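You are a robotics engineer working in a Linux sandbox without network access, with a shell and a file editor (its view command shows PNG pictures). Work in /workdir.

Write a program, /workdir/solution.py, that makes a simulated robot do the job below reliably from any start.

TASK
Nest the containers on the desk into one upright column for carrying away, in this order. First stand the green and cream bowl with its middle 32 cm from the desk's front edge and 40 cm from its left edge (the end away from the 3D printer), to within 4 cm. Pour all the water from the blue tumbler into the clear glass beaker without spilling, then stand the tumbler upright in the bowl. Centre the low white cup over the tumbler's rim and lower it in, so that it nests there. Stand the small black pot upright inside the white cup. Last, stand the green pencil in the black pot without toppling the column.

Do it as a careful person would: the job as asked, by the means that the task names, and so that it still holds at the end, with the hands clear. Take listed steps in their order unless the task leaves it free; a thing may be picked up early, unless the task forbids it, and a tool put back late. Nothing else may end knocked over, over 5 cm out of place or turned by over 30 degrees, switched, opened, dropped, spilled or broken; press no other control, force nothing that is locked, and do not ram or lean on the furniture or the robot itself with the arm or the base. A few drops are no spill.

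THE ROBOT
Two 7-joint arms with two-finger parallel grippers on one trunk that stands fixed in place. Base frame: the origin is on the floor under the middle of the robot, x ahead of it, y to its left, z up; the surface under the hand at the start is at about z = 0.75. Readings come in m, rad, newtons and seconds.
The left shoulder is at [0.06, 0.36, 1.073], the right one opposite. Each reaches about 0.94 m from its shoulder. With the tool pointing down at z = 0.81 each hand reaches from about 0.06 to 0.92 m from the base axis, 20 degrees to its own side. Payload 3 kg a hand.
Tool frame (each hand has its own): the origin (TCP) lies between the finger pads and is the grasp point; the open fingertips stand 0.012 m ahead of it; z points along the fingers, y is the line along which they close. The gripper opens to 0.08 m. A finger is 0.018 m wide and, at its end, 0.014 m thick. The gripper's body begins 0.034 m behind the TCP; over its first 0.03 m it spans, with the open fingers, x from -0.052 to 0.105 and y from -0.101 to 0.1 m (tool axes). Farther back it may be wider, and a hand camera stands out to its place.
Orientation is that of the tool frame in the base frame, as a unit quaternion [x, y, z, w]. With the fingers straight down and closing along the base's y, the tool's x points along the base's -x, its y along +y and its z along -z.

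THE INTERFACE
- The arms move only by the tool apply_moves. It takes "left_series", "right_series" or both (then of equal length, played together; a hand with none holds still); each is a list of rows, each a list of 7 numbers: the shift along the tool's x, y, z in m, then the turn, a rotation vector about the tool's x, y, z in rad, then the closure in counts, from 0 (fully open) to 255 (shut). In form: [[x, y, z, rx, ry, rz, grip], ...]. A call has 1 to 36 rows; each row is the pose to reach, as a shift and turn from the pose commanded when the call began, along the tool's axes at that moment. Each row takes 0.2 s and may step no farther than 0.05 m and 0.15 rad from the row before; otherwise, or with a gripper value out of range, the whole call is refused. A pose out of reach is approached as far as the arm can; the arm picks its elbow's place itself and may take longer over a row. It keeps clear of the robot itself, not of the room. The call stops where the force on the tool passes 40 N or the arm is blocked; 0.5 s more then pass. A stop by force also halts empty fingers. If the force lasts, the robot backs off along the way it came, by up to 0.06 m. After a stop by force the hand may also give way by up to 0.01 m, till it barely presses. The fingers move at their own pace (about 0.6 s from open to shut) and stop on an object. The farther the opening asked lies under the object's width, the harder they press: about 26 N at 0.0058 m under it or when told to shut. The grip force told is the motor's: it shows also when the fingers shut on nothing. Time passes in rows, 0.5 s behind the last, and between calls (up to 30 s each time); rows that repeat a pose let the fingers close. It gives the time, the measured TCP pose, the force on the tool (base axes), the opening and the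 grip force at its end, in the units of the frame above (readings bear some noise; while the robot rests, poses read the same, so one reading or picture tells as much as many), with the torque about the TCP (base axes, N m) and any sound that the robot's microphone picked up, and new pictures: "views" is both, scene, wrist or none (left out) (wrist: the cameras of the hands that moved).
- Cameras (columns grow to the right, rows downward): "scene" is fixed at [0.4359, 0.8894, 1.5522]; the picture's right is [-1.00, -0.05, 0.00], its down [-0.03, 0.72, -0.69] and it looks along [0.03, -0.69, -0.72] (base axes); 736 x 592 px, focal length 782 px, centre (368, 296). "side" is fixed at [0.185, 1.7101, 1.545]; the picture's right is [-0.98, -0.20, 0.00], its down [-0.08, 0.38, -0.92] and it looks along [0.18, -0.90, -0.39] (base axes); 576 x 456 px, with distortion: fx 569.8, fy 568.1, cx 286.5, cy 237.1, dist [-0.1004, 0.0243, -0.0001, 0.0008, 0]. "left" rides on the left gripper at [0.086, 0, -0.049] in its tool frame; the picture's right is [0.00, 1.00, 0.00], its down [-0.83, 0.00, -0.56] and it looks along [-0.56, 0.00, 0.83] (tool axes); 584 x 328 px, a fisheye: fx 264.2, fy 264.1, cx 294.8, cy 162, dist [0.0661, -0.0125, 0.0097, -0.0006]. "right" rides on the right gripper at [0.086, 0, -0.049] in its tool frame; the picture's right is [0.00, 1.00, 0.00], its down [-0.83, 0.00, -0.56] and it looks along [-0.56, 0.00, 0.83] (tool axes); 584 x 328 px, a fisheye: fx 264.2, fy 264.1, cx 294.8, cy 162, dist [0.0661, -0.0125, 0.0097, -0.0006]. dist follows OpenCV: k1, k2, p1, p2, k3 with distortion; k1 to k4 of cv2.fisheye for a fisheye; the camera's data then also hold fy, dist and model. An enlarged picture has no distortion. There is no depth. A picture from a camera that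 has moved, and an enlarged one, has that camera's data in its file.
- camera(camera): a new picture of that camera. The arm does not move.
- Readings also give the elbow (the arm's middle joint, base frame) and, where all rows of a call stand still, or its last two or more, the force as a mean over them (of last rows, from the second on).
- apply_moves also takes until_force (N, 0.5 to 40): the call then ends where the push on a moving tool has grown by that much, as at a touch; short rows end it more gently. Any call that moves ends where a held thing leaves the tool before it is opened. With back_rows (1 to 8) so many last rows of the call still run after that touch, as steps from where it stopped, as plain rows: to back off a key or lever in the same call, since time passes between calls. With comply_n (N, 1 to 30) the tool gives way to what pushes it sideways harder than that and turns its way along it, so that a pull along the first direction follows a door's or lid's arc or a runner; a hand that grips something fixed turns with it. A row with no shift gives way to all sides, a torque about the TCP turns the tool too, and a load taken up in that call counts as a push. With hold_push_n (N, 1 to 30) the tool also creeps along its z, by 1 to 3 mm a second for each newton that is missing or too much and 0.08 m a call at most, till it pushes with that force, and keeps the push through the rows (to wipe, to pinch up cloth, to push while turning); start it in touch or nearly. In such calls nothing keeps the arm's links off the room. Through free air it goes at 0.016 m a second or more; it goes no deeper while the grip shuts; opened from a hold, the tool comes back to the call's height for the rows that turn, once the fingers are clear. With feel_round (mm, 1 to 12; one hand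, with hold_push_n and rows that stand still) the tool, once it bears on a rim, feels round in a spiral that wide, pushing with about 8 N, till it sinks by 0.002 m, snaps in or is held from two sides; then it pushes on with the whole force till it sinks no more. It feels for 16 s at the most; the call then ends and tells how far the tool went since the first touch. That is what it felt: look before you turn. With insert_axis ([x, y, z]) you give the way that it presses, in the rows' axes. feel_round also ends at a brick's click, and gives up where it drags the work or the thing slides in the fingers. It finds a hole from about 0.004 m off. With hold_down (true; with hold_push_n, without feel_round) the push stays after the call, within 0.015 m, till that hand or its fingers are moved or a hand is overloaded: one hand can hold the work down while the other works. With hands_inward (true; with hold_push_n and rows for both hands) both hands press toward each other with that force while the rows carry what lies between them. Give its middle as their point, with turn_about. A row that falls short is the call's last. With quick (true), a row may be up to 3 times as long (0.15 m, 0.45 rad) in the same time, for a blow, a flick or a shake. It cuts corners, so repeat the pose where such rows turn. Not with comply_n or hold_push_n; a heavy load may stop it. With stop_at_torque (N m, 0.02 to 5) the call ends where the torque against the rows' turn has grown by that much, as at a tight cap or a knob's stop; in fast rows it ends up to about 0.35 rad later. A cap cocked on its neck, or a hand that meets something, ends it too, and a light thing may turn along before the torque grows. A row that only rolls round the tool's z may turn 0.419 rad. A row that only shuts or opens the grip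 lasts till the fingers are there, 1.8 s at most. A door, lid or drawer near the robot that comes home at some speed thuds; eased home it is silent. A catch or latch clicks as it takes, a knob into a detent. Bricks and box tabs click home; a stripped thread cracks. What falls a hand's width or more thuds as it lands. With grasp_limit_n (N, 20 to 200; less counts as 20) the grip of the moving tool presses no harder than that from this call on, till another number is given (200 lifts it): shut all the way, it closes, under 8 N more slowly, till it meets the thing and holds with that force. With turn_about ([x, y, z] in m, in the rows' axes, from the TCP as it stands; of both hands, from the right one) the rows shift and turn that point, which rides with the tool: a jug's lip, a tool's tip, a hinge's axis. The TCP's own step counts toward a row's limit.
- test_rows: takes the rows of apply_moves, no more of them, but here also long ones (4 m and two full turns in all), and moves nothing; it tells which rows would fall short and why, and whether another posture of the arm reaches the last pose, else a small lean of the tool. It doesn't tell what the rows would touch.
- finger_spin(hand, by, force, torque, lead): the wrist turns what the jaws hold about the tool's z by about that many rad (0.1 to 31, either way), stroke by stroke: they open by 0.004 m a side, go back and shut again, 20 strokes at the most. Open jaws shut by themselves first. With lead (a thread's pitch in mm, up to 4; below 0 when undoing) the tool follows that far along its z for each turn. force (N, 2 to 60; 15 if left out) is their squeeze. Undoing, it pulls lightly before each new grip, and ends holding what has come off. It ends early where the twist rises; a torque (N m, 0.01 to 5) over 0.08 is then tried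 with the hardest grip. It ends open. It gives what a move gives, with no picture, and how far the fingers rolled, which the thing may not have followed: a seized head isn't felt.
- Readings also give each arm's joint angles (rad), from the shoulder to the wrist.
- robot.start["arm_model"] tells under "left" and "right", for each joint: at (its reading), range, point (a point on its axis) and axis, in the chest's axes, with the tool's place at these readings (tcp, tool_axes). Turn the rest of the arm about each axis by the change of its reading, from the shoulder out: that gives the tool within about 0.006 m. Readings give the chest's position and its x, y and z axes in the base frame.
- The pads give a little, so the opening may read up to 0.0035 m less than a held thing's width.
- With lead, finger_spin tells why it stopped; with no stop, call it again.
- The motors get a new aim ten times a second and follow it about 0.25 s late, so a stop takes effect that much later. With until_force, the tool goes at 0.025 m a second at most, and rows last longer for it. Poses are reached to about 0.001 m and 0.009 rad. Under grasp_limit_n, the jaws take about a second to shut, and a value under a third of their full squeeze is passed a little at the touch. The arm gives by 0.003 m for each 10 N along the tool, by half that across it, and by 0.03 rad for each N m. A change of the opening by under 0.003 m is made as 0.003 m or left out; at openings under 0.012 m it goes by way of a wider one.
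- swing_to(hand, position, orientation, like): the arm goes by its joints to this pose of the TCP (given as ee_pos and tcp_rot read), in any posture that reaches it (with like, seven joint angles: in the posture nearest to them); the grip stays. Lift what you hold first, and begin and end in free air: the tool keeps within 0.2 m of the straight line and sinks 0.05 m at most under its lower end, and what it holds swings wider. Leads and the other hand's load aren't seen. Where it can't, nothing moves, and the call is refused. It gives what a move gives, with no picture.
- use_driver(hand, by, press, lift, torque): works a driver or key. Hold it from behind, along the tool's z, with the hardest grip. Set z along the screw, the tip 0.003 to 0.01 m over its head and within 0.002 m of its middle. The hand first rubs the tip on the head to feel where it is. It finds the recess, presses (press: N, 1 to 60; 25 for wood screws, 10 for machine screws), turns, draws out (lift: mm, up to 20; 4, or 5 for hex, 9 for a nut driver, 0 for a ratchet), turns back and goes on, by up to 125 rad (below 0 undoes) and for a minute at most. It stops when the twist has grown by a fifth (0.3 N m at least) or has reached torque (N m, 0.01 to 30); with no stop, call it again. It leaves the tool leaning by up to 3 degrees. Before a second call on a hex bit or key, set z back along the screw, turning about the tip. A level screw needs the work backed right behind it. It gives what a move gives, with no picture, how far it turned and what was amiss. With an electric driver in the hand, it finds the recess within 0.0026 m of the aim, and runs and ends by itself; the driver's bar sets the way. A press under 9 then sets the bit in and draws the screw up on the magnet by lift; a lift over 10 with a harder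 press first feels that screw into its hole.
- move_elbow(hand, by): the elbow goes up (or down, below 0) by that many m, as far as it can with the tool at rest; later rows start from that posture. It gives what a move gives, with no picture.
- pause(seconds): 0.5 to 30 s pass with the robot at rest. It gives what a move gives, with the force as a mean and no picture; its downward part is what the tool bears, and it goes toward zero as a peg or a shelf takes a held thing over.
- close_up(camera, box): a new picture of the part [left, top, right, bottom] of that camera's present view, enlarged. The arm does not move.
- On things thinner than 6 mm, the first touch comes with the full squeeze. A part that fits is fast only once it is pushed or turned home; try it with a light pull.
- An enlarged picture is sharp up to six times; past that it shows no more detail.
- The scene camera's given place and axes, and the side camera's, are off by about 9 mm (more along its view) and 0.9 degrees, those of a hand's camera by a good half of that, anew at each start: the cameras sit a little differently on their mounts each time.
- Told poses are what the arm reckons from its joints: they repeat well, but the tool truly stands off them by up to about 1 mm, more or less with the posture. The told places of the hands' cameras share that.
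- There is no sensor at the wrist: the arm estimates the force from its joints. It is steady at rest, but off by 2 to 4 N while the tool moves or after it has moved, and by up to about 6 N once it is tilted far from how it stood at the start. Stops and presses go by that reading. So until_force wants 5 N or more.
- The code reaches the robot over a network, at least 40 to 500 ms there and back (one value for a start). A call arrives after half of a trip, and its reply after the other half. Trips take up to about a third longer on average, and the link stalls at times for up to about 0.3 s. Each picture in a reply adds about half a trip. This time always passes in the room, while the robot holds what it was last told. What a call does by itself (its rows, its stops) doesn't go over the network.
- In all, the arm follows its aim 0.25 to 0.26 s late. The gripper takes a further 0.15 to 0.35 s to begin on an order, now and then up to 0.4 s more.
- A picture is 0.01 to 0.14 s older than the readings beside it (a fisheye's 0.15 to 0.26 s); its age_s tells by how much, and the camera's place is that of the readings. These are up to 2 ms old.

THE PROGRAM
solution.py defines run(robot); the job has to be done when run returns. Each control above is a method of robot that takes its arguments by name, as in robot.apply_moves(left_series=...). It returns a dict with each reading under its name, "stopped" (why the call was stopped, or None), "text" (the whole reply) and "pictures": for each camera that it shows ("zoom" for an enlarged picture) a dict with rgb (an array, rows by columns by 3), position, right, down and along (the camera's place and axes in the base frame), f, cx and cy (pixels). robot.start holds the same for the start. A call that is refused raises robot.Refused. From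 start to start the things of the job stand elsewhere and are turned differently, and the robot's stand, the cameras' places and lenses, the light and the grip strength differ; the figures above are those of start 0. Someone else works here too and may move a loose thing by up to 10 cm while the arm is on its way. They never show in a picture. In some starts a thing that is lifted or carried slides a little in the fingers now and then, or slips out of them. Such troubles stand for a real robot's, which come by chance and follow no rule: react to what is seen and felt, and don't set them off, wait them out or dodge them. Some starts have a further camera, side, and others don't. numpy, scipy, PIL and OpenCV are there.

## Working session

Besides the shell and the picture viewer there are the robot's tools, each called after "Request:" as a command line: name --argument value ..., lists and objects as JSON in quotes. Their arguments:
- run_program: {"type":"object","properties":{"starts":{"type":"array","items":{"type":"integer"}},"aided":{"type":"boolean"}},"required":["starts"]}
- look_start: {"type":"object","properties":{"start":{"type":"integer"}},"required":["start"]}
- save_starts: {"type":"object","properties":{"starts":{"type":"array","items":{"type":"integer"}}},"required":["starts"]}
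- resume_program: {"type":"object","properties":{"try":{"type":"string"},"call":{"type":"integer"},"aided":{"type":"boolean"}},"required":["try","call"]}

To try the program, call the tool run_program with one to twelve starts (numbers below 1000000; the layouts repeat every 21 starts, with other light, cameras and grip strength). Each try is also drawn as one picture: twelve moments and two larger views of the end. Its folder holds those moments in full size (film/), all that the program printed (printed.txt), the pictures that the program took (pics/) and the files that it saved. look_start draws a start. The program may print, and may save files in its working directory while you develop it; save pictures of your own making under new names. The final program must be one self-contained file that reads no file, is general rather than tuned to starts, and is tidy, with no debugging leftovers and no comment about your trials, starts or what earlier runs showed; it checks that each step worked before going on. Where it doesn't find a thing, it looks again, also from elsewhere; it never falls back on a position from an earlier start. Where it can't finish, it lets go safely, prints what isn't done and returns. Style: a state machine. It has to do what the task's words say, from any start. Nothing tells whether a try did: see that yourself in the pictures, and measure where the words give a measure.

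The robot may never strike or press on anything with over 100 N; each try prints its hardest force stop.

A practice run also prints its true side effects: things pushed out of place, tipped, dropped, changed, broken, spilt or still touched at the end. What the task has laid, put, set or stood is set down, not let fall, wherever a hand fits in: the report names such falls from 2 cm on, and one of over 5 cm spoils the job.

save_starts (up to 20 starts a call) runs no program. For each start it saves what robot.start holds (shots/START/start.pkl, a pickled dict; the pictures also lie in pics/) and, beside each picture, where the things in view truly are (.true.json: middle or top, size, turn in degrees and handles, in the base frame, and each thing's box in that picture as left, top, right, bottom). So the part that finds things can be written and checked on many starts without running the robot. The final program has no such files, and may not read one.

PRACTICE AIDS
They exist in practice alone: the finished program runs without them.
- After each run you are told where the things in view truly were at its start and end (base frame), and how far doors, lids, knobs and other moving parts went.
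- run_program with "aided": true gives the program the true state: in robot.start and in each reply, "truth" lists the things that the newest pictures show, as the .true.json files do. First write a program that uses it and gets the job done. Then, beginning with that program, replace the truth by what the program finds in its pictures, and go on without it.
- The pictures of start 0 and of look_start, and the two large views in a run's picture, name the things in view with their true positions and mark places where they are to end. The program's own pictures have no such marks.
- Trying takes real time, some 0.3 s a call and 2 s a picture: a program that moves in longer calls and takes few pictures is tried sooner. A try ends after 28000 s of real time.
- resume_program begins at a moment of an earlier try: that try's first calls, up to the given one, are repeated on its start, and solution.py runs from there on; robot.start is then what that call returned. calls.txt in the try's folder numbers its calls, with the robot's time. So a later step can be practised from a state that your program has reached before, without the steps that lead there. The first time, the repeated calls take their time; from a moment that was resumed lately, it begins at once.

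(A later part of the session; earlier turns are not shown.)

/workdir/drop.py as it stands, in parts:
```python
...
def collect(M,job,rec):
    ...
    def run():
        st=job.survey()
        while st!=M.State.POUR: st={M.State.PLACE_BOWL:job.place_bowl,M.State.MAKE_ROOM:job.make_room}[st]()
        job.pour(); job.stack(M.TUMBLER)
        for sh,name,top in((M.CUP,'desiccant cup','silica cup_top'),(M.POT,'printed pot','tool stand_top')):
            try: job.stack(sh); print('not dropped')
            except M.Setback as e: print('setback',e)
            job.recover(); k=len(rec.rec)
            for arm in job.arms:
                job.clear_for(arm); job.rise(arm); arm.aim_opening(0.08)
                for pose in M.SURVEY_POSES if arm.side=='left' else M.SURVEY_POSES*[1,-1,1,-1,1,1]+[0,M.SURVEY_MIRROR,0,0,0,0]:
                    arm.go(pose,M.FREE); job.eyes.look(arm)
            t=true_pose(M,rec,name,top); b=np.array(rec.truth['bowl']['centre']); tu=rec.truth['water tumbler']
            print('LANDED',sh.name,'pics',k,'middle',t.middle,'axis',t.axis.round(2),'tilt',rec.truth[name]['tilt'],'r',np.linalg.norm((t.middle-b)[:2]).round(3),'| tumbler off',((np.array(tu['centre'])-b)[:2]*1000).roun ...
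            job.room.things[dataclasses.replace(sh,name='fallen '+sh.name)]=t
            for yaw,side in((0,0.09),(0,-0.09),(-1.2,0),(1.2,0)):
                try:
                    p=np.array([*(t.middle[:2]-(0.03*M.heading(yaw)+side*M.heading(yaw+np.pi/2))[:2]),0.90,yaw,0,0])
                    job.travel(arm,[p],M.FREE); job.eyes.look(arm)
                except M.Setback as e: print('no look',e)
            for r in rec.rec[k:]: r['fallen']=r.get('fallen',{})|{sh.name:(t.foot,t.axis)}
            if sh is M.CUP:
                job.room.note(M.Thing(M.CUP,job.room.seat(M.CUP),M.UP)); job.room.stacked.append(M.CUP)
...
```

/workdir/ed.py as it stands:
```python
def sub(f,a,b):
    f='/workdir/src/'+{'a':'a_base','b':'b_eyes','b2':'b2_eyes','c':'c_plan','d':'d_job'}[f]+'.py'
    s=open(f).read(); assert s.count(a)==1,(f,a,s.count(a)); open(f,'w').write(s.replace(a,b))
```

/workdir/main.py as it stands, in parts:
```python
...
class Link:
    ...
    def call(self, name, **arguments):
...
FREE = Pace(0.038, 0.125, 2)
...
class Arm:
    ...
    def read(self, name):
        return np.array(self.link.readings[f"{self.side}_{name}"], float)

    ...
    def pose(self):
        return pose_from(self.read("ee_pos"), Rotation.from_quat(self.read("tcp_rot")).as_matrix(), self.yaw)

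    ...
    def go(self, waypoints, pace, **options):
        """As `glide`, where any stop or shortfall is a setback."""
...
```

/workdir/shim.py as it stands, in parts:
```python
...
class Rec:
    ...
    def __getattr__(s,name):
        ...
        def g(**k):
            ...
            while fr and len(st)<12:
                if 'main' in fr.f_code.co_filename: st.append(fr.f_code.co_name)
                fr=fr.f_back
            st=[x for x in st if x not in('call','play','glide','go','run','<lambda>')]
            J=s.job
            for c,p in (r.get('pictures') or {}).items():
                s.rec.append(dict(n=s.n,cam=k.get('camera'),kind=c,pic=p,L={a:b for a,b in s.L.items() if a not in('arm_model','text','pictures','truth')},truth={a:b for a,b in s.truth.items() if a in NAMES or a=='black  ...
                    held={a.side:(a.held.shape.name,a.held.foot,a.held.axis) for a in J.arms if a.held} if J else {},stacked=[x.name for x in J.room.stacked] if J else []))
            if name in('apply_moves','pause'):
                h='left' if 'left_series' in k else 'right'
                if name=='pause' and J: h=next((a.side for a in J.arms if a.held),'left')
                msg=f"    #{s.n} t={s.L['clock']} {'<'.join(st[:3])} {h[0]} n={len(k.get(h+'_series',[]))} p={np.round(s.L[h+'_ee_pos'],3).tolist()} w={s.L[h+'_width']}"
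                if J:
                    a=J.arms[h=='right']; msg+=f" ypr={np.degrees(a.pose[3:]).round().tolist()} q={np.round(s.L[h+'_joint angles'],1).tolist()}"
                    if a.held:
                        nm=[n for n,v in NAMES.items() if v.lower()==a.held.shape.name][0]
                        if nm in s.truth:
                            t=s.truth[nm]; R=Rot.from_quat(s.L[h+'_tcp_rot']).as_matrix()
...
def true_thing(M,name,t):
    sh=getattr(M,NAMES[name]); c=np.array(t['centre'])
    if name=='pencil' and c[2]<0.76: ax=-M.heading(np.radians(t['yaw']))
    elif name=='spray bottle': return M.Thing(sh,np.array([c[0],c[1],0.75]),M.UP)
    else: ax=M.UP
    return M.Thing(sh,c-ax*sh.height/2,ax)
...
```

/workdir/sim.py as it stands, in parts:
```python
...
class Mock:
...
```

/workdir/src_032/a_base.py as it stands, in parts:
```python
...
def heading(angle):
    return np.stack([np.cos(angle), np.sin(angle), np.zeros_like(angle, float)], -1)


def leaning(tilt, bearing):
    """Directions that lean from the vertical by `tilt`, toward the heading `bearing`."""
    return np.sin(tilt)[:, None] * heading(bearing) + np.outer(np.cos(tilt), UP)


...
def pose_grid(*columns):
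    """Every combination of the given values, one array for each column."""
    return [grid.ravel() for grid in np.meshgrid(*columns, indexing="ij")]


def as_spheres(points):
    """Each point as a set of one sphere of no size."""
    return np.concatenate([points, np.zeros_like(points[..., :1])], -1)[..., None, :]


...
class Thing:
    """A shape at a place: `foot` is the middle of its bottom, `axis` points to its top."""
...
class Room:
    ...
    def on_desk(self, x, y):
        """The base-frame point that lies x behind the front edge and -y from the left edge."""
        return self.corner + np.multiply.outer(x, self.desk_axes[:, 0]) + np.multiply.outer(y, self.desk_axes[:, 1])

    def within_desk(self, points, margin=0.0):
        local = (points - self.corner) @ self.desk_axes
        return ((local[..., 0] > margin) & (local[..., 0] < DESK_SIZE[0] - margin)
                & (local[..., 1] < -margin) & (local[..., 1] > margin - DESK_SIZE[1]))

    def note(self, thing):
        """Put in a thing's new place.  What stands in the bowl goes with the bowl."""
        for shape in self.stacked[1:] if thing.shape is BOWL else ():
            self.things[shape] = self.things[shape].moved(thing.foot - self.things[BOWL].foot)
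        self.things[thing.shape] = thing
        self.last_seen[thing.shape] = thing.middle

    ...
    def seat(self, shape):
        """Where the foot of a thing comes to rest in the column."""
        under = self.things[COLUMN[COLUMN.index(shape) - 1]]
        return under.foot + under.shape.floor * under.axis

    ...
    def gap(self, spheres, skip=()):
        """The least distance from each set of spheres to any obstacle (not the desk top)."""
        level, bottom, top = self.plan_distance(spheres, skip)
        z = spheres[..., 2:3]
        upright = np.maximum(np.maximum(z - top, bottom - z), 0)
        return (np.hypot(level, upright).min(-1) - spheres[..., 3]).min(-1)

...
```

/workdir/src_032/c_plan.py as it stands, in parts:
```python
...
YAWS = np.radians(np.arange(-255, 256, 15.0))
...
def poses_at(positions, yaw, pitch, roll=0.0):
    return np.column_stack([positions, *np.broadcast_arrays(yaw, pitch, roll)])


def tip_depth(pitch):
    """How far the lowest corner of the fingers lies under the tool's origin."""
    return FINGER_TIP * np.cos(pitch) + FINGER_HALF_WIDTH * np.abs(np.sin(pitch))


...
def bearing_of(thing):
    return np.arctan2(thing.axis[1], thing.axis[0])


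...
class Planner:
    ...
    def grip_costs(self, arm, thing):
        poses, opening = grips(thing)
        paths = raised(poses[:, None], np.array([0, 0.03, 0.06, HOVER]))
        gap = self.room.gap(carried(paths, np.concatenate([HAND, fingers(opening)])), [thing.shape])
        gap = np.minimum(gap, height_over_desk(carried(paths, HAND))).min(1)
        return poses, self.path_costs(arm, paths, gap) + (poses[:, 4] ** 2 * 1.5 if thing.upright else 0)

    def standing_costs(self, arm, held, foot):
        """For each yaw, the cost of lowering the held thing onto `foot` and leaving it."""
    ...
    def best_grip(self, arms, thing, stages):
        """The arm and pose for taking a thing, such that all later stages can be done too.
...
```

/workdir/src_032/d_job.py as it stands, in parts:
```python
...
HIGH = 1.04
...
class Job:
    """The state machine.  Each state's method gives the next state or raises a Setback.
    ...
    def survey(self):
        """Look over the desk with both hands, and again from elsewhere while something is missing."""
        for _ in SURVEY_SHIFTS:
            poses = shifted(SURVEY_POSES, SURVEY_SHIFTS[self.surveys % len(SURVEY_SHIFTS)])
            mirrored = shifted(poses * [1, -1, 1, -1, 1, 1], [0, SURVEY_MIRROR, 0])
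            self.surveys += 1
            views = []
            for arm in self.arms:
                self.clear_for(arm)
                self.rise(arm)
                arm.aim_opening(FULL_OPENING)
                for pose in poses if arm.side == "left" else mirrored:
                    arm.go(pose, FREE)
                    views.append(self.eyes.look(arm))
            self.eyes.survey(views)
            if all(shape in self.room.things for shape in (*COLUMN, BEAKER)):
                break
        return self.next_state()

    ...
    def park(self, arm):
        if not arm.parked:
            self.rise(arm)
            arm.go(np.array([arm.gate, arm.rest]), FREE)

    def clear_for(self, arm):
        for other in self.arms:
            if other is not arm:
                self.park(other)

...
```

```bash
cd /workdir && grep -E '^\s+#' runs/028_start413/log.txt | awk '$4=="r"' | sed -E 's/ heldErr.*//; s/ w=[0-9.]+//; s/\.0([],])/\1/g' | sed -n 6,60p | cut -c1-170
```

```text
    #18 t=42.2 survey r n=15 p=[0.52, -0.01, 1.1] ypr=[90, -20, -0] q=[0.1, -0, 0.6, 2.1, -0.2, 0.9, -2.3]
    #20 t=62.5 travel<approach<take r n=20 p=[0.747, -0.067, 0.899] ypr=[175, -14, -0] q=[0.3, 0.8, 0.2, 1.4, -0.4, 0.9, -0.4]
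    #22 t=64.7 approach<take<place_bowl r n=6 p=[0.75, -0.068, 0.838] ypr=[60, -0, 12] q=[0.3, 0.9, 0.1, 1.4, -0.4, 0.8, -0.4]
    #24 t=66.3 take<place_bowl r n=3 p=[0.748, -0.068, 0.834] ypr=[60, 0, 12] q=[0.3, 0.9, 0.1, 1.4, -0.4, 0.8, -0.4]
    #25 t=68.6 take<place_bowl r n=7 p=[0.749, -0.068, 0.799] ypr=[60, 0, 12] q=[0.3, 0.9, 0.1, 1.4, -0.4, 0.7, -0.4]
    #27 t=70.9 set_opening<take<place_bowl r n=3 p=[0.749, -0.068, 0.8] ypr=[60, -0, 12] q=[0.3, 0.9, 0.1, 1.4, -0.4, 0.7, -0.4]
    #29 t=72.7 take<place_bowl r n=5 p=[0.749, -0.068, 0.82] ypr=[60, -0, 12] q=[0.3, 0.9, 0.1, 1.4, -0.4, 0.8, -0.4]
    #31 t=76.0 travel<put<put_on_desk r n=10 p=[0.655, 0.038, 0.819] ypr=[60, -0, 12] q=[0.5, 0.8, 0.1, 1.6, -0.5, 0.7, -0.1]
    #33 t=77.5 put<put_on_desk<place_bowl r n=3 p=[0.655, 0.037, 0.814] ypr=[60, 0, 12] q=[0.5, 0.8, 0.1, 1.6, -0.5, 0.7, -0.1]
    #34 t=79.3 put<put_on_desk<place_bowl r n=5 p=[0.656, 0.038, 0.8] ypr=[60, 0, 12] q=[0.5, 0.8, 0.1, 1.5, -0.5, 0.7, -0.1]
    #35 t=80.9 set_opening<release<put r n=3 p=[0.656, 0.038, 0.8] ypr=[60, 0, 13] q=[0.5, 0.8, 0.1, 1.5, -0.5, 0.7, -0.1]
    #36 t=82.8 release<put<put_on_desk r n=6 p=[0.656, 0.038, 0.829] ypr=[60, 0, 13] q=[0.5, 0.8, 0.1, 1.6, -0.4, 0.7, -0.1]
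    #37 t=84.7 release<put<put_on_desk r n=6 p=[0.656, 0.038, 0.885] ypr=[60, 0, 13] q=[0.5, 0.7, 0.2, 1.6, -0.4, 0.8, -0.2]
    #39 t=89.9 travel<rise<park r n=12 p=[0.421, -0.1, 1.08] ypr=[60, 0, 13] q=[0.4, -0.3, 0.2, 2.4, 0.1, 1.1, 0.6]
    #40 t=94.6 park<clear_for<approach r n=20 p=[0.24, -0.62, 1.171] ypr=[-0, -0, -0] q=[0, -1.1, -0.6, 2.5, -0.5, 1.6, 0.1]
    #83 t=195.5 travel<approach<take r n=24 p=[0.728, -0.29, 0.897] ypr=[-29, -0, -0] q=[0.6, 0.8, -0.4, 1.4, -0.3, 1.3, -1]
    #85 t=197.6 approach<take<stack r n=6 p=[0.727, -0.289, 0.834] ypr=[75, -40, 0] q=[0.6, 0.9, -0.4, 1.4, -0.3, 1.3, -0.9]
    #87 t=199.2 take<stack r n=3 p=[0.728, -0.288, 0.83] ypr=[75, -40, 0] q=[0.6, 1, -0.4, 1.3, -0.3, 1.3, -0.9]
    #88 t=201.4 take<stack r n=7 p=[0.728, -0.288, 0.796] ypr=[75, -40, -0] q=[0.6, 1, -0.4, 1.3, -0.3, 1.2, -0.9]
    #90 t=203.4 set_opening<take<stack r n=3 p=[0.727, -0.289, 0.797] ypr=[75, -40, 0] q=[0.6, 1, -0.4, 1.3, -0.3, 1.2, -0.9]
    #92 t=205.2 take<stack r n=5 p=[0.727, -0.289, 0.816] ypr=[75, -40, 1] q=[0.6, 1, -0.4, 1.4, -0.3, 1.2, -0.9]
    #94 t=210.2 travel<put<stack r n=19 p=[0.72, 0.005, 0.916] ypr=[75, -40, 1] q=[0.8, 0.8, -0.3, 1.4, -0.6, 1, -1.3]
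    #96 t=211.8 put<stack r n=3 p=[0.719, 0.005, 0.91] ypr=[135, -40, 0] q=[0.8, 0.8, -0.3, 1.4, -0.6, 0.9, -1.3]
    #97 t=214.6 put<stack r n=8 p=[0.72, 0.005, 0.864] ypr=[135, -40, 1] q=[0.9, 0.9, -0.3, 1.4, -0.6, 0.9, -1.3]
    #98 t=216.2 set_opening<release<put r n=3 p=[0.72, 0.005, 0.864] ypr=[135, -40, 0] q=[0.9, 0.9, -0.3, 1.4, -0.6, 0.9, -1.3]
    #99 t=218.1 release<put<stack r n=6 p=[0.719, 0.004, 0.894] ypr=[135, -40, 0] q=[0.9, 0.8, -0.3, 1.4, -0.6, 0.9, -1.3]
    #100 t=219.9 release<put<stack r n=6 p=[0.72, 0.004, 0.95] ypr=[135, -40, 0] q=[0.9, 0.8, -0.3, 1.4, -0.6, 1, -1.4]
    #102 t=226.1 travel<rise<park r n=23 p=[0.42, -0.1, 1.08] ypr=[135, -40, 0] q=[0.9, -0.3, -0.3, 2.4, -0.1, 1.1, 0.7]
    #103 t=230.7 park<clear_for<approach r n=20 p=[0.239, -0.62, 1.167] ypr=[-0, -0, 0] q=[0.4, -1.3, -0.7, 2.4, -0.8, 1.9, 0.4]
    #125 t=275.9 travel<approach<take r n=21 p=[0.635, -0.194, 0.865] ypr=[-29, 0, -0] q=[2.8, -1, -2.1, 1.6, -1.1, 1.7, -0.3]
    #127 t=278.0 approach<take<stack r n=6 p=[0.637, -0.196, 0.804] ypr=[72, -35, -0] q=[2.8, -1.1, -2.1, 1.6, -1.2, 1.7, -0.3]
    #129 t=279.6 take<stack r n=3 p=[0.637, -0.196, 0.798] ypr=[72, -35, -0] q=[2.8, -1.1, -2.1, 1.6, -1.2, 1.7, -0.3]
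    #130 t=281.9 take<stack r n=7 p=[0.637, -0.196, 0.766] ypr=[72, -35, -0] q=[2.8, -1.2, -2.2, 1.6, -1.3, 1.6, -0.2]
    #132 t=283.9 set_opening<take<stack r n=3 p=[0.637, -0.196, 0.766] ypr=[72, -35, 0] q=[2.8, -1.2, -2.2, 1.5, -1.3, 1.6, -0.2]
    #134 t=285.8 take<stack r n=5 p=[0.637, -0.196, 0.786] ypr=[71, -35, 0] q=[2.8, -1.2, -2.1, 1.6, -1.2, 1.6, -0.2]
    #136 t=291.4 travel<put<stack r n=22 p=[0.695, -0.001, 0.977] ypr=[71, -35, 0] q=[2.4, -1.5, -1.7, 1.8, -1.1, 0.5, -0.5]
    #138 t=292.9 put<stack r n=3 p=[0.696, -0.002, 0.972] ypr=[75, 55, -1] q=[2.5, -1.5, -1.7, 1.8, -1.1, 0.5, -0.5]
    #139 t=296.7 put<stack r n=12 p=[0.696, -0, 0.907] ypr=[75, 55, -0] q=[2.5, -1.5, -1.8, 1.8, -1.1, 0.4, -0.6]
    #140 t=298.4 set_opening<release<put r n=3 p=[0.696, -0, 0.907] ypr=[75, 55, -1] q=[2.5, -1.5, -1.8, 1.8, -1.1, 0.4, -0.6]
    #141 t=301.7 release<put<stack r n=13 p=[0.686, -0.04, 0.966] ypr=[75, 55, -1] q=[2.3, -1.4, -1.8, 1.9, -1, 0.5, -0.6]
    #142 t=303.8 release<put<stack r n=6 p=[0.687, -0.04, 1.02] ypr=[75, 55, -1] q=[2.3, -1.4, -1.7, 1.9, -1, 0.5, -0.5]
    #143 t=307.1 travel<inspect r n=12 p=[0.688, -0.034, 1.031] ypr=[75, 55, -1] q=[2.9, -0.9, -2, 1.4, -0.8, 1.4, 0]
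    #146 t=311.3 let_go<recover r n=6 p=[0.687, -0.034, 1.09] ypr=[50, -0, 0] q=[2.9, -0.9, -1.8, 1.2, -0.9, 1.6, 0]
    #147 t=317.3 park<clear_for<survey r n=27 p=[0.24, -0.62, 1.17] ypr=[50, -0, 0] q=[0.5, -1.5, -0.7, 2.4, -0.8, 2, 0.5]
    #158 t=344.9 rise<survey r n=17 p=[0.33, -0.12, 1.171] ypr=[-28, -0, 0] q=[1.2, -0.7, -0.3, 2.4, -0.2, 1.4, 0.9]
    #159 t=347.4 survey r n=9 p=[0.511, -0.01, 1.111] ypr=[0, -0, -0] q=[1.1, 0.3, -0.6, 1.6, 0.3, 1.6, 0.5]
    #161 t=349.4 survey r n=6 p=[0.6, -0.03, 1.1] ypr=[-0, -20, 0] q=[1.1, 0.3, -0.7, 1.7, 0.2, 1.2, 0.4]
    #163 t=353.5 survey r n=16 p=[0.599, -0.01, 1.101] ypr=[0, -0, -0] q=[1, 0.5, -0.5, 1.4, -0.1, 1.5, -1]
    #165 t=357.4 survey r n=15 p=[0.56, 0.03, 1.1] ypr=[90, -20, 0] q=[0.9, 0.2, -0.2, 1.9, -0.2, 1, -2.3]
    #167 t=366.4 travel<inspect r n=21 p=[0.687, -0.035, 1.03] ypr=[175, -14, -0] q=[0.9, 0.6, -0.6, 1.4, 0.3, 1.2, -0.6]
    #169 t=370.8 travel<inspect r n=17 p=[0.688, 0.041, 1.03] ypr=[50, -0, 0] q=[1, 0.8, -0.8, 1.1, 0.5, 1.4, 1.2]
    #172 t=375.5 let_go r n=6 p=[0.687, 0.041, 1.09] ypr=[-50, -0, -0] q=[1, 0.8, -0.8, 1, 0.5, 1.5, 1.2]
    #173 t=381.5 park r n=27 p=[0.239, -0.62, 1.17] ypr=[-50, -0, -0] q=[0.5, -1.5, -0.7, 2.4, -0.8, 2, 0.5]
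```

```bash
cd /workdir && cat > t57.py <<'E'
"""how often can a pencil that lies near the column be gripped?"""
import sys,numpy as np,main as M,sim,shim
from multiprocessing import Pool
def plain(thing,opening):
    along,half,lean=M.pose_grid(np.linspace(-.055,.055,7),np.arange(-2,3),np.radians([-45,-25,0,25,45]))
    yaw=M.bearing_of(thing)+np.pi*half
    pads=thing.middle+np.outer(along,thing.axis)+M.AHEAD_OF_PADS*M.leaning(-lean,yaw)
    pads[:,2]=np.maximum(pads[:,2],M.DESK_Z+.0007+M.tip_depth(lean))
    p=M.poses_at(pads,yaw,lean); return p[np.abs(yaw)<=M.YAWS[-1]],opening
def one(k):
    m=sim.Mock(k); job=M.Job(m); room=job.room; T=m.T
    room.corner=np.array(T['black desk top_top']['top'])+[-.3,.38,0]
    for n in ('lab beaker','spray bottle'):
        if n in T: room.note(shim.true_thing(M,n,T[n]))
    room.note(M.Thing(M.BOWL,room.on_desk(*M.BOWL_SPOT),M.UP)); room.stacked=[M.BOWL]
    for s in M.CONTAINERS: room.note(M.Thing(s,room.seat(s),M.UP)); room.stacked.append(s)
    rng=np.random.default_rng(k); out=[]; G=M.grips
    while len(out)<12:
        r=rng.uniform(.07,.22); mid=room.things[M.BOWL].foot+r*M.heading(rng.uniform(0,6.28))+.0036*M.UP; ax=M.heading(rng.uniform(0,6.28))
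        p=M.Thing(M.PENCIL,mid-.0635*ax,ax); line=np.linspace(p.foot,p.top,12)
        if np.linalg.norm((line-room.things[M.BOWL].foot)[:,:2],axis=1).min()<.06 or room.gap(M.as_spheres(line),[*M.COLUMN]).min()<.003 or not room.within_desk(line).all(): continue
        room.things[M.PENCIL]=p
        try: job.planner.best_grip(job.arms,p,[lambda a,h: job.planner.standing_costs(a,h,room.seat(M.PENCIL))]); a=1
        except M.Setback: a=0
        res=[a]
        for op in (.033,.022):
            M.grips=lambda t: plain(t,op)
            res.append(int(a or any(np.isfinite(job.planner.grip_costs(arm,p)[1]).any() for arm in job.arms))); M.grips=G
        out.append([r,*res])
    return out
if __name__=='__main__':
    with Pool(2) as p: R=np.array(sum(p.map(one,range(21)),[]))
    for lo,hi in((.07,.11),(.11,.14),(.14,.18),(.18,.22),(0,1)):
        s=R[(R[:,0]>=lo)&(R[:,0]<hi)]; print(lo,hi,len(s),s[:,1:].mean(0).round(2))
E
time timeout 560 python t57.py
```

```text
0.07 0.11 40 [0.38 0.5  0.52]
0.11 0.14 47 [0.53 0.64 0.64]
0.14 0.18 79 [0.68 0.87 0.87]
0.18 0.22 86 [0.86 0.87 0.87]
0 1 252 [0.67 0.77 0.77]
real	0m32.777s
user	0m52.139s
sys	0m2.973s
```

```bash
cd /workdir && cat > e10.py <<'E'
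from ed import sub
sub('d','''        if arm.parked:
            arm.go(arm.gate, FREE)
        elif arm.pose[2] < HIGH:
''','''        if arm.pose[2] < HIGH:
''')
sub('d','''    def clear_for(self, arm):
        for other in self.arms:
            if other is not arm:
                self.park(other)
''','''    def bring_in(self, arm):
        """Give one arm the desk.  It starts with its elbow up, which keeps the shoulder off its limits."""
        for other in self.arms:
            if other is not arm:
                self.park(other)
        if arm.parked:
            arm.go(arm.gate, FREE)
            self.link.call("move_elbow", hand=arm.side, by=0.2)
''')
E
python e10.py && sed -i 's/self.clear_for(arm)/self.bring_in(arm)/' src/d_job.py && sed -i 's/job.clear_for/job.bring_in/' drop.py && sh build.sh && grep -n "bring_in\|clear_for" main.py
python - <<'E'
import re
s=open('/workdir/shim.py').read()
s=s.replace("if name in('apply_moves','pause'):\n                h='left' if 'left_series' in k else 'right'","if name in('apply_moves','pause','move_elbow'):\n                h=k.get('hand') or ('left' if 'left_series' in k else 'right')")
open('/workdir/shim.py','w').write(s)
E
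printf "import sys\nsys.path.insert(0,'/workdir')\nimport shim\ndef run(robot):\n    shim.run(robot)\n" > solution.py
```

```text
1480:                self.bring_in(arm)
1634:    def bring_in(self, arm):
1650:            self.bring_in(arm)
```

Request:
run_program --starts '[14,7]' --aided true

```text
start 14: the program ran to its end; ended at 345 s after 160 calls; force stops 0; side effects: none; picture: runs/037_start14/film.png
truly, at the start (base frame, m): bowl middle [0.813, -0.104, 0.783], turned -173.0 degrees; black desk top top [0.7, 0.02, 0.75], turned -90.0 degrees; water tumbler middle [0.425, -0.05, 0.798], turned 86.0 degrees; lab beaker middle [0.76, 0.334, 0.797], turned 152.0 degrees; bowl top [0.813, -0.104, 0.754], turned -173.0 degrees; desiccant cup middle [0.727, -0.29, 0.773], turned -105.0 degrees; printed pot middle [0.493, -0.292, 0.779], turned -5.0 degrees; silica cup top [0.727, -0.29, 0.754], turned -105.0 degrees; pencil middle [0.627, -0.224, 0.754], turned -108.0 degrees; tool stand top [0.493, -0.292, 0.754], turned -5.0 degrees; print head lead middle [0.666, -0.409, 1.046]; head end stop middle [0.655, -0.431, 0.942], slid to -0.0 (shut 0.0, open 0.002); filament middle [0.656, -0.574, 1.144]; print head middle [0.638, -0.478, 0.925], slid to 0.0 (shut 0.0, open 0.17); spray button middle [0.628, -0.29, 0.858], slid to -0.0 (shut 0.0, open 0.004); gantry end stop middle [0.713, -0.374, 0.886], slid to -0.0 (shut 0.0, open 0.002)
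truly, at the end (base frame, m): bowl middle [0.719, 0.002, 0.783], turned -172.0 degrees; black desk top top [0.7, 0.02, 0.75], turned -90.0 degrees; water tumbler middle [0.718, 0.001, 0.802], turned 41.0 degrees; lab beaker middle [0.76, 0.334, 0.797], turned 152.0 degrees; bowl top [0.719, 0.002, 0.754], turned -172.0 degrees; desiccant cup middle [0.718, 0.001, 0.825], turned -36.0 degrees; printed pot middle [0.718, 0.0, 0.836], turned -4.0 degrees; silica cup top [0.718, 0.001, 0.807], turned -36.0 degrees; pencil middle [0.712, 0.012, 0.868], turned -69.0 degrees; tool stand top [0.718, -0.001, 0.811], turned -4.0 degrees; filament middle [0.656, -0.574, 1.144]
truly, parts that move: head end stop slides from 0 (shut) to 2 (open) mm: -0 at the start, -0 to -0 on the way, -0 at the end; print head slides from 0 (shut) to 170 (open) mm: 0 at the start, 0 to 0 on the way, 0 at the end; spray button slides from 0 (shut) to 4 (open) mm: -0 at the start, -0 to -0 on the way, -0 at the end; gantry end stop slides from 0 (shut) to 2 (open) mm: -0 at the start, -0 to -0 on the way, -0 at the end; right box flap turns from 0 (shut) to 255 (open) degrees: 246 at the start, 246 to 246 on the way, 246 at the end; printer power switch turns from -12 (shut) to 12 (open) degrees: -12 at the start, -12 to -12 on the way, -12 at the end
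stacked 5

start 7: the program ran to its end; ended at 326 s after 155 calls; force stops 0; side effects: none; picture: runs/037_start7/film.png
truly, at the start (base frame, m): bowl middle [0.753, -0.072, 0.783], turned -65.0 degrees; black desk top top [0.65, 0.02, 0.75], turned -90.0 degrees; water tumbler middle [0.423, 0.146, 0.798], turned -158.0 degrees; lab beaker middle [0.688, 0.318, 0.797], turned -150.0 degrees; bowl top [0.753, -0.072, 0.754], turned -65.0 degrees; desiccant cup middle [0.492, -0.027, 0.773], turned -115.0 degrees; printed pot middle [0.478, -0.291, 0.779], turned 152.0 degrees; silica cup top [0.492, -0.027, 0.754], turned -115.0 degrees; pencil middle [0.577, -0.224, 0.754], turned -108.0 degrees; tool stand top [0.478, -0.291, 0.754], turned 152.0 degrees; print head lead middle [0.615, -0.409, 1.046]; spray button middle [0.578, -0.29, 0.858], slid to -0.0 (shut 0.0, open 0.004); head end stop middle [0.605, -0.432, 0.942], slid to -0.0 (shut 0.0, open 0.002); gantry end stop middle [0.663, -0.374, 0.886], slid to -0.0 (shut 0.0, open 0.002); filament middle [0.606, -0.574, 1.144]; print head middle [0.588, -0.478, 0.925], slid to 0.0 (shut 0.0, open 0.17)
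truly, at the end (base frame, m): bowl middle [0.672, 0.0, 0.783], turned -62.0 degrees; black desk top top [0.65, 0.02, 0.75], turned -90.0 degrees; water tumbler middle [0.674, 0.002, 0.802], turned 161.0 degrees; lab beaker middle [0.688, 0.318, 0.797], turned -150.0 degrees; bowl top [0.672, 0.0, 0.754], turned -62.0 degrees; desiccant cup middle [0.675, 0.002, 0.831], turned -117.0 degrees; printed pot middle [0.674, 0.003, 0.842], turned 151.0 degrees; silica cup top [0.675, 0.002, 0.813], turned -117.0 degrees; pencil middle [0.673, 0.016, 0.875], turned -76.0 degrees; tool stand top [0.674, 0.002, 0.817], turned 151.0 degrees; filament middle [0.606, -0.574, 1.144]; taped box flap middle [0.523, 0.737, 0.878], turned to 238.0 degrees (shut 0.0, open 255.0); home key middle [0.471, -0.727, 0.803], slid to -0.0 (shut 0.0, open 0.002); print head lead middle [0.615, -0.409, 1.046]; print head middle [0.588, -0.478, 0.925], slid to 0.0 (shut 0.0, open 0.17)
truly, parts that move: spray button slides from 0 (shut) to 4 (open) mm: -0 at the start, -0 to -0 on the way, -0 at the end; head end stop slides from 0 (shut) to 2 (open) mm: -0 at the start, -0 to -0 on the way, -0 at the end; gantry end stop slides from 0 (shut) to 2 (open) mm: -0 at the start, -0 to -0 on the way, -0 at the end; print head slides from 0 (shut) to 170 (open) mm: 0 at the start, 0 to 0 on the way, 0 at the end; home key slides from 0 (shut) to 2 (open) mm: -0 at the start, -0 to -0 on the way, -0 at the end; right box flap turns from 0 (shut) to 255 (open) degrees: 246 at the start, 246 to 246 on the way, 246 at the end; taped box flap turns from 0 (shut) to 255 (open) degrees: 238 at the start, 238 to 238 on the way, 238 at the end; printer power switch turns from -12 (shut) to 12 (open) degrees: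 -12 at the start, -12 to -12 on the way, -12 at the end
stacked 5
```

```bash
cd /workdir && cp solution_032.py solution.py; for r in runs/037_start14 runs/037_start7; do grep -E 'bring_in|travel<approach|park|inspect|setback|!!' $r/log.txt | sed -E 's/ heldErr.*//; s/ w=[0-9.]+//; s/\.0([],])/\1/g' | cut -c1-170; echo; done
```

```text
    #1 t=5.3 park<bring_in<survey r n=23 p=[0.24, -0.62, 1.17] ypr=[0, -0, -0] q=[-0.2, -0.9, -0.5, 2.5, -0.4, 1.5, -0]
    #10 t=26.1 park<bring_in<survey l n=35 p=[0.241, 0.621, 1.169] ypr=[-175, -14, -0] q=[-0.5, -0.8, -0.3, 2.5, -0.2, 1.4, -0.2]
    #11 t=30.2 bring_in<survey r n=17 p=[0.331, -0.12, 1.169] ypr=[-28, 0, -0] q=[0.2, -0.7, 0.4, 2.4, 0.2, 1.4, 0.5]
    #12 t=31.4 bring_in<survey r n=0 p=[0.332, -0.12, 1.169] ypr=[-0, -0, 0] q=[0.4, -0.6, 0.2, 2.4, 0.1, 1.4, 0.6]
      !! right hand out of reach, approached as far as the arm can: row 1
    #21 t=63.7 travel<approach<take r n=20 p=[0.748, -0.069, 0.899] ypr=[175, -14, 0] q=[0.4, 0.7, 0, 1.4, -0.2, 0.8, -0.5]
    #40 t=92.6 travel<rise<park r n=12 p=[0.419, -0.098, 1.08] ypr=[60, 0, 12] q=[0.7, -0.3, -0, 2.4, -0, 1.1, 0.6]
    #41 t=97.2 park<bring_in<approach r n=20 p=[0.238, -0.619, 1.171] ypr=[0, 0, 0] q=[0.2, -1.2, -0.7, 2.4, -0.7, 1.7, 0.3]
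    #42 t=100.2 bring_in<approach<take l n=11 p=[0.329, 0.36, 1.17] ypr=[29, -0, 0] q=[-0.2, -1, 0.1, 2.6, 0.1, 1.5, -0.1]
    #43 t=101.2 bring_in<approach<take l n=0 p=[0.329, 0.36, 1.17] ypr=[-0, -0, -0] q=[-0.2, -1, 0.1, 2.6, 0.1, 1.5, -0.1]
      !! left hand out of reach, approached as far as the arm can: row 1
    #44 t=105.6 travel<approach<take l n=18 p=[0.425, -0.054, 0.935] ypr=[-0, -0, -0] q=[0.5, 0.6, 0.6, 1.6, -0.6, 1.7, -0.3]
      !! stopped in row 12 (left hand): the force on the tool changed by as much as was asked; the commanded pose now lies on the row's line, as far along as the tool got
    #84 t=193.3 travel<rise<park l n=23 p=[0.421, 0.279, 1.081] ypr=[-135, -42, -0] q=[-0.1, -0.6, 0.3, 2.6, 0.2, 1.1, 0.1]
    #85 t=197.0 park<bring_in<approach l n=15 p=[0.24, 0.621, 1.17] ypr=[0, 0, -0] q=[-0.5, -0.8, -0.3, 2.5, -0.2, 1.5, -0.2]
    #86 t=201.1 bring_in<approach<take r n=17 p=[0.329, -0.12, 1.17] ypr=[-29, -0, 0] q=[0.7, -0.6, 0, 2.4, 0, 1.4, 0.7]
    #87 t=202.1 bring_in<approach<take r n=0 p=[0.329, -0.12, 1.17] ypr=[-0, -0, 0] q=[0.7, -0.6, 0, 2.4, 0, 1.4, 0.7]
      !! right hand out of reach, approached as far as the arm can: row 1
    #88 t=206.3 travel<approach<take r n=17 p=[0.728, -0.288, 0.897] ypr=[0, -0, -0] q=[0.5, 0.8, -0.3, 1.4, -0.4, 1.4, -0.9]
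    #107 t=237.6 travel<rise<park r n=23 p=[0.42, -0.099, 1.08] ypr=[135, -40, -0] q=[0.7, -0.3, -0.1, 2.4, -0, 1.1, 0.7]
    #108 t=242.3 park<bring_in<approach r n=20 p=[0.24, -0.619, 1.17] ypr=[-0, -0, -0] q=[0.3, -1.2, -0.7, 2.4, -0.7, 1.8, 0.3]
    #109 t=245.2 bring_in<approach<take l n=11 p=[0.33, 0.36, 1.17] ypr=[28, -0, -0] q=[-0.2, -0.9, 0.1, 2.6, 0.1, 1.5, -0.1]
    #110 t=246.2 bring_in<approach<take l n=0 p=[0.33, 0.36, 1.17] ypr=[0, 0, 0] q=[-0.2, -0.9, 0.1, 2.6, 0.1, 1.5, -0.1]
      !! left hand out of reach, approached as far as the arm can: row 1
    #111 t=251.7 travel<approach<take l n=23 p=[0.493, -0.29, 0.907] ypr=[0, 0, 0] q=[0.6, 0.9, 0.6, 1.3, -0.7, 1, 0.5]
    #130 t=282.8 travel<rise<park l n=15 p=[0.42, 0.28, 1.079] ypr=[-45, 10, 0] q=[-0.4, -0.7, 0.6, 2.6, 0.4, 1.2, -0.1]
    #131 t=286.5 park<bring_in<approach l n=15 p=[0.241, 0.621, 1.17] ypr=[-0, 0, -0] q=[-0.8, -0.8, -0.1, 2.5, -0.1, 1.4, -0.4]
    #132 t=290.6 bring_in<approach<take r n=17 p=[0.331, -0.12, 1.171] ypr=[-28, -0, 0] q=[0.8, -0.6, -0.1, 2.4, -0, 1.4, 0.8]
    #133 t=291.6 bring_in<approach<take r n=0 p=[0.331, -0.12, 1.172] ypr=[-0, 0, -0] q=[0.8, -0.6, -0.1, 2.4, -0, 1.4, 0.8]
      !! right hand out of reach, approached as far as the arm can: row 1
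    #134 t=295.6 travel<approach<take r n=15 p=[0.636, -0.196, 0.866] ypr=[-0, 0, -0] q=[0.7, 0.7, -0.4, 1.7, -0.2, 1.2, -0.8]
      !! stopped in row 12 (right hand): the force on the tool changed by as much as was asked; the commanded pose now lies on the row's line, as far along as the tool go
    #152 t=327.0 travel<inspect r n=12 p=[0.687, -0.035, 1.03] ypr=[75, 54, 0] q=[0.4, 0.5, 0, 1.4, -0, 1.2, -0.4]
    #154 t=330.4 travel<inspect r n=11 p=[0.67, 0.002, 1.03] ypr=[50, 0, -0] q=[0.6, 0.5, -0.1, 1.4, 0, 1.2, 0.5]
    #156 t=333.6 travel<inspect r n=10 p=[0.687, 0.04, 1.029] ypr=[-0, 0, -0] q=[0.7, 0.7, -0.2, 1.2, 0.1, 1.3, 1.4]
    #160 t=344.7 park r n=27 p=[0.238, -0.618, 1.168] ypr=[-50, 0, 0] q=[0.3, -1.3, -0.7, 2.4, -0.7, 1.8, 0.4]

    #1 t=5.3 park<bring_in<survey r n=23 p=[0.24, -0.62, 1.17] ypr=[-0, -0, -0] q=[-0.1, -1, -0.6, 2.5, -0.5, 1.6, 0.1]
    #10 t=25.2 park<bring_in<survey l n=35 p=[0.24, 0.62, 1.168] ypr=[-175, -14, 0] q=[-0.5, -0.8, -0.3, 2.5, -0.2, 1.4, -0.2]
    #11 t=29.3 bring_in<survey r n=17 p=[0.329, -0.12, 1.17] ypr=[-29, -0, -0] q=[0.4, -0.7, 0.3, 2.4, 0.2, 1.4, 0.6]
    #12 t=30.2 bring_in<survey r n=0 p=[0.329, -0.12, 1.17] ypr=[0, -0, -0] q=[0.4, -0.7, 0.3, 2.4, 0.2, 1.4, 0.6]
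      !! right hand out of reach, approached as far as the arm can: row 1
    #21 t=62.0 park<bring_in<approach r n=22 p=[0.373, -0.094, 1.153] ypr=[175, -14, -0] q=[0.2, -0.5, 0.4, 2.3, 0.2, 1.4, -0.2]
    #22 t=67.1 park<bring_in<approach r n=22 p=[0.237, -0.62, 1.169] ypr=[40, -3, 0] q=[-0.3, -0.9, -0.4, 2.5, -0.3, 1.5, -0.1]
    #23 t=69.9 bring_in<approach<take l n=11 p=[0.33, 0.36, 1.169] ypr=[28, 0, 1] q=[-0.2, -0.9, 0.1, 2.6, 0.1, 1.5, -0.1]
    #24 t=70.9 bring_in<approach<take l n=0 p=[0.33, 0.36, 1.169] ypr=[0, -0, -0] q=[-0.2, -0.9, 0.1, 2.6, 0.1, 1.5, -0.1]
      !! left hand out of reach, approached as far as the arm can: row 1
    #25 t=75.7 travel<approach<take l n=20 p=[0.733, -0.004, 0.901] ypr=[0, -0, -0] q=[0.2, 0.8, 0.4, 1.4, -0.2, 0.9, 0.8]
      !! stopped in row 5 (left hand): the force on the tool changed by as much as was asked; the commanded pose now lies on the row's line, as far along as the tool got
    #44 t=104.6 travel<approach<take l n=18 p=[0.426, 0.144, 0.935] ypr=[15, 0, 12] q=[-0, 0.3, 0.8, 2.2, -0.5, 1.5, -0.3]
    #79 t=181.5 travel<rise<park l n=21 p=[0.42, 0.282, 1.078] ypr=[-120, -42, -0] q=[-0.3, -0.6, 0.5, 2.6, 0.3, 1.1, -0.1]
    #80 t=185.1 park<bring_in<approach l n=15 p=[0.239, 0.619, 1.171] ypr=[-0, 0, 1] q=[-0.7, -0.8, -0.2, 2.5, -0.1, 1.4, -0.3]
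    #81 t=189.2 bring_in<approach<take r n=17 p=[0.33, -0.12, 1.17] ypr=[-29, -0, 0] q=[0.1, -0.7, 0.5, 2.4, 0.3, 1.4, 0.4]
    #82 t=190.5 bring_in<approach<take r n=0 p=[0.33, -0.12, 1.17] ypr=[-0, -0, 0] q=[0.4, -0.7, 0.3, 2.4, 0.2, 1.4, 0.6]
      !! right hand out of reach, approached as far as the arm can: row 1
    #83 t=193.8 travel<approach<take r n=12 p=[0.493, -0.026, 0.894] ypr=[-0, -0, 0] q=[0.2, 0.3, 0.4, 2.2, -0.2, 0.7, 1.3]
    #102 t=221.6 travel<rise<park r n=12 p=[0.42, -0.1, 1.079] ypr=[-30, 0, 0] q=[0.2, -0.3, 0.4, 2.4, 0.2, 1.1, 0.5]
    #103 t=226.3 park<bring_in<approach r n=20 p=[0.241, -0.62, 1.171] ypr=[0, -0, -0] q=[-0.2, -0.9, -0.5, 2.5, -0.4, 1.5, -0]
    #104 t=229.1 bring_in<approach<take l n=11 p=[0.33, 0.36, 1.17] ypr=[29, 0, -0] q=[-0.3, -1, 0.2, 2.6, 0.2, 1.5, -0.2]
    #105 t=230.3 bring_in<approach<take l n=0 p=[0.33, 0.36, 1.17] ypr=[0, 0, -0] q=[-0.2, -0.9, 0.1, 2.6, 0.1, 1.5, -0.1]
      !! left hand out of reach, approached as far as the arm can: row 1
    #106 t=235.5 travel<approach<take l n=22 p=[0.479, -0.288, 0.906] ypr=[0, -0, -0] q=[0.6, 0.9, 0.6, 1.3, -0.6, 0.9, 0.5]
      !! stopped in row 9 (left hand): the force on the tool changed by as much as was asked; the commanded pose now lies on the row's line, as far along as the tool got
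    #125 t=265.4 travel<rise<park l n=14 p=[0.421, 0.281, 1.081] ypr=[-45, 10, 0] q=[-0.4, -0.7, 0.6, 2.6, 0.4, 1.2, -0.1]
    #126 t=269.0 park<bring_in<approach l n=15 p=[0.239, 0.619, 1.17] ypr=[-0, -0, 0] q=[-0.8, -0.8, -0.1, 2.5, -0.1, 1.4, -0.4]
    #127 t=273.1 bring_in<approach<take r n=17 p=[0.33, -0.12, 1.169] ypr=[-28, 0, -0] q=[0.2, -0.7, 0.4, 2.4, 0.2, 1.4, 0.5]
    #128 t=274.2 bring_in<approach<take r n=0 p=[0.33, -0.121, 1.17] ypr=[0, -0, -0] q=[0.4, -0.6, 0.2, 2.4, 0.1, 1.4, 0.6]
      !! right hand out of reach, approached as far as the arm can: row 1
    #129 t=278.1 travel<approach<take r n=15 p=[0.586, -0.194, 0.866] ypr=[-0, -0, -0] q=[0.4, 0.5, 0, 1.9, -0.5, 1.2, -0.5]
      !! stopped in row 11 (right hand): the force on the tool changed by as much as was asked; the commanded pose now lies on the row's line, as far along as the tool go
    #147 t=309.2 travel<inspect r n=13 p=[0.641, -0.039, 1.03] ypr=[90, 55, -1] q=[0.1, 0.4, 0.4, 1.6, -0.2, 1.1, -0.2]
    #149 t=312.2 travel<inspect r n=10 p=[0.621, -0.001, 1.03] ypr=[50, 0, 0] q=[0.3, 0.4, 0.3, 1.6, -0.2, 1.1, 0.7]
    #151 t=315.6 travel<inspect r n=11 p=[0.64, 0.038, 1.03] ypr=[0, 0, 0] q=[0.4, 0.5, 0.2, 1.4, -0.1, 1.2, 1.5]
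    #155 t=326.2 park r n=26 p=[0.239, -0.619, 1.17] ypr=[-50, -0, 0] q=[0, -1.1, -0.6, 2.5, -0.5, 1.6, 0.1]
```

```bash
cd /workdir && awk 'length>120' main.py | wc -l && cp main.py solution.py && cp main.py solution_038.py && rm -rf src_038 && cp -r src src_038 && diff solution_032.py solution.py
```

```text
0
1480c1480
<                 self.clear_for(arm)
---
>                 self.bring_in(arm)
1625,1627c1625
<         if arm.parked:
<             arm.go(arm.gate, FREE)
<         elif arm.pose[2] < HIGH:
---
>         if arm.pose[2] < HIGH:
1636c1634,1635
<     def clear_for(self, arm):
---
>     def bring_in(self, arm):
>         """Give one arm the desk.  It starts with its elbow up, which keeps the shoulder off its limits."""
1639a1639,1641
>         if arm.parked:
>             arm.go(arm.gate, FREE)
>             self.link.call("move_elbow", hand=arm.side, by=0.2)
1648c1650
<             self.clear_for(arm)
---
>             self.bring_in(arm)
```

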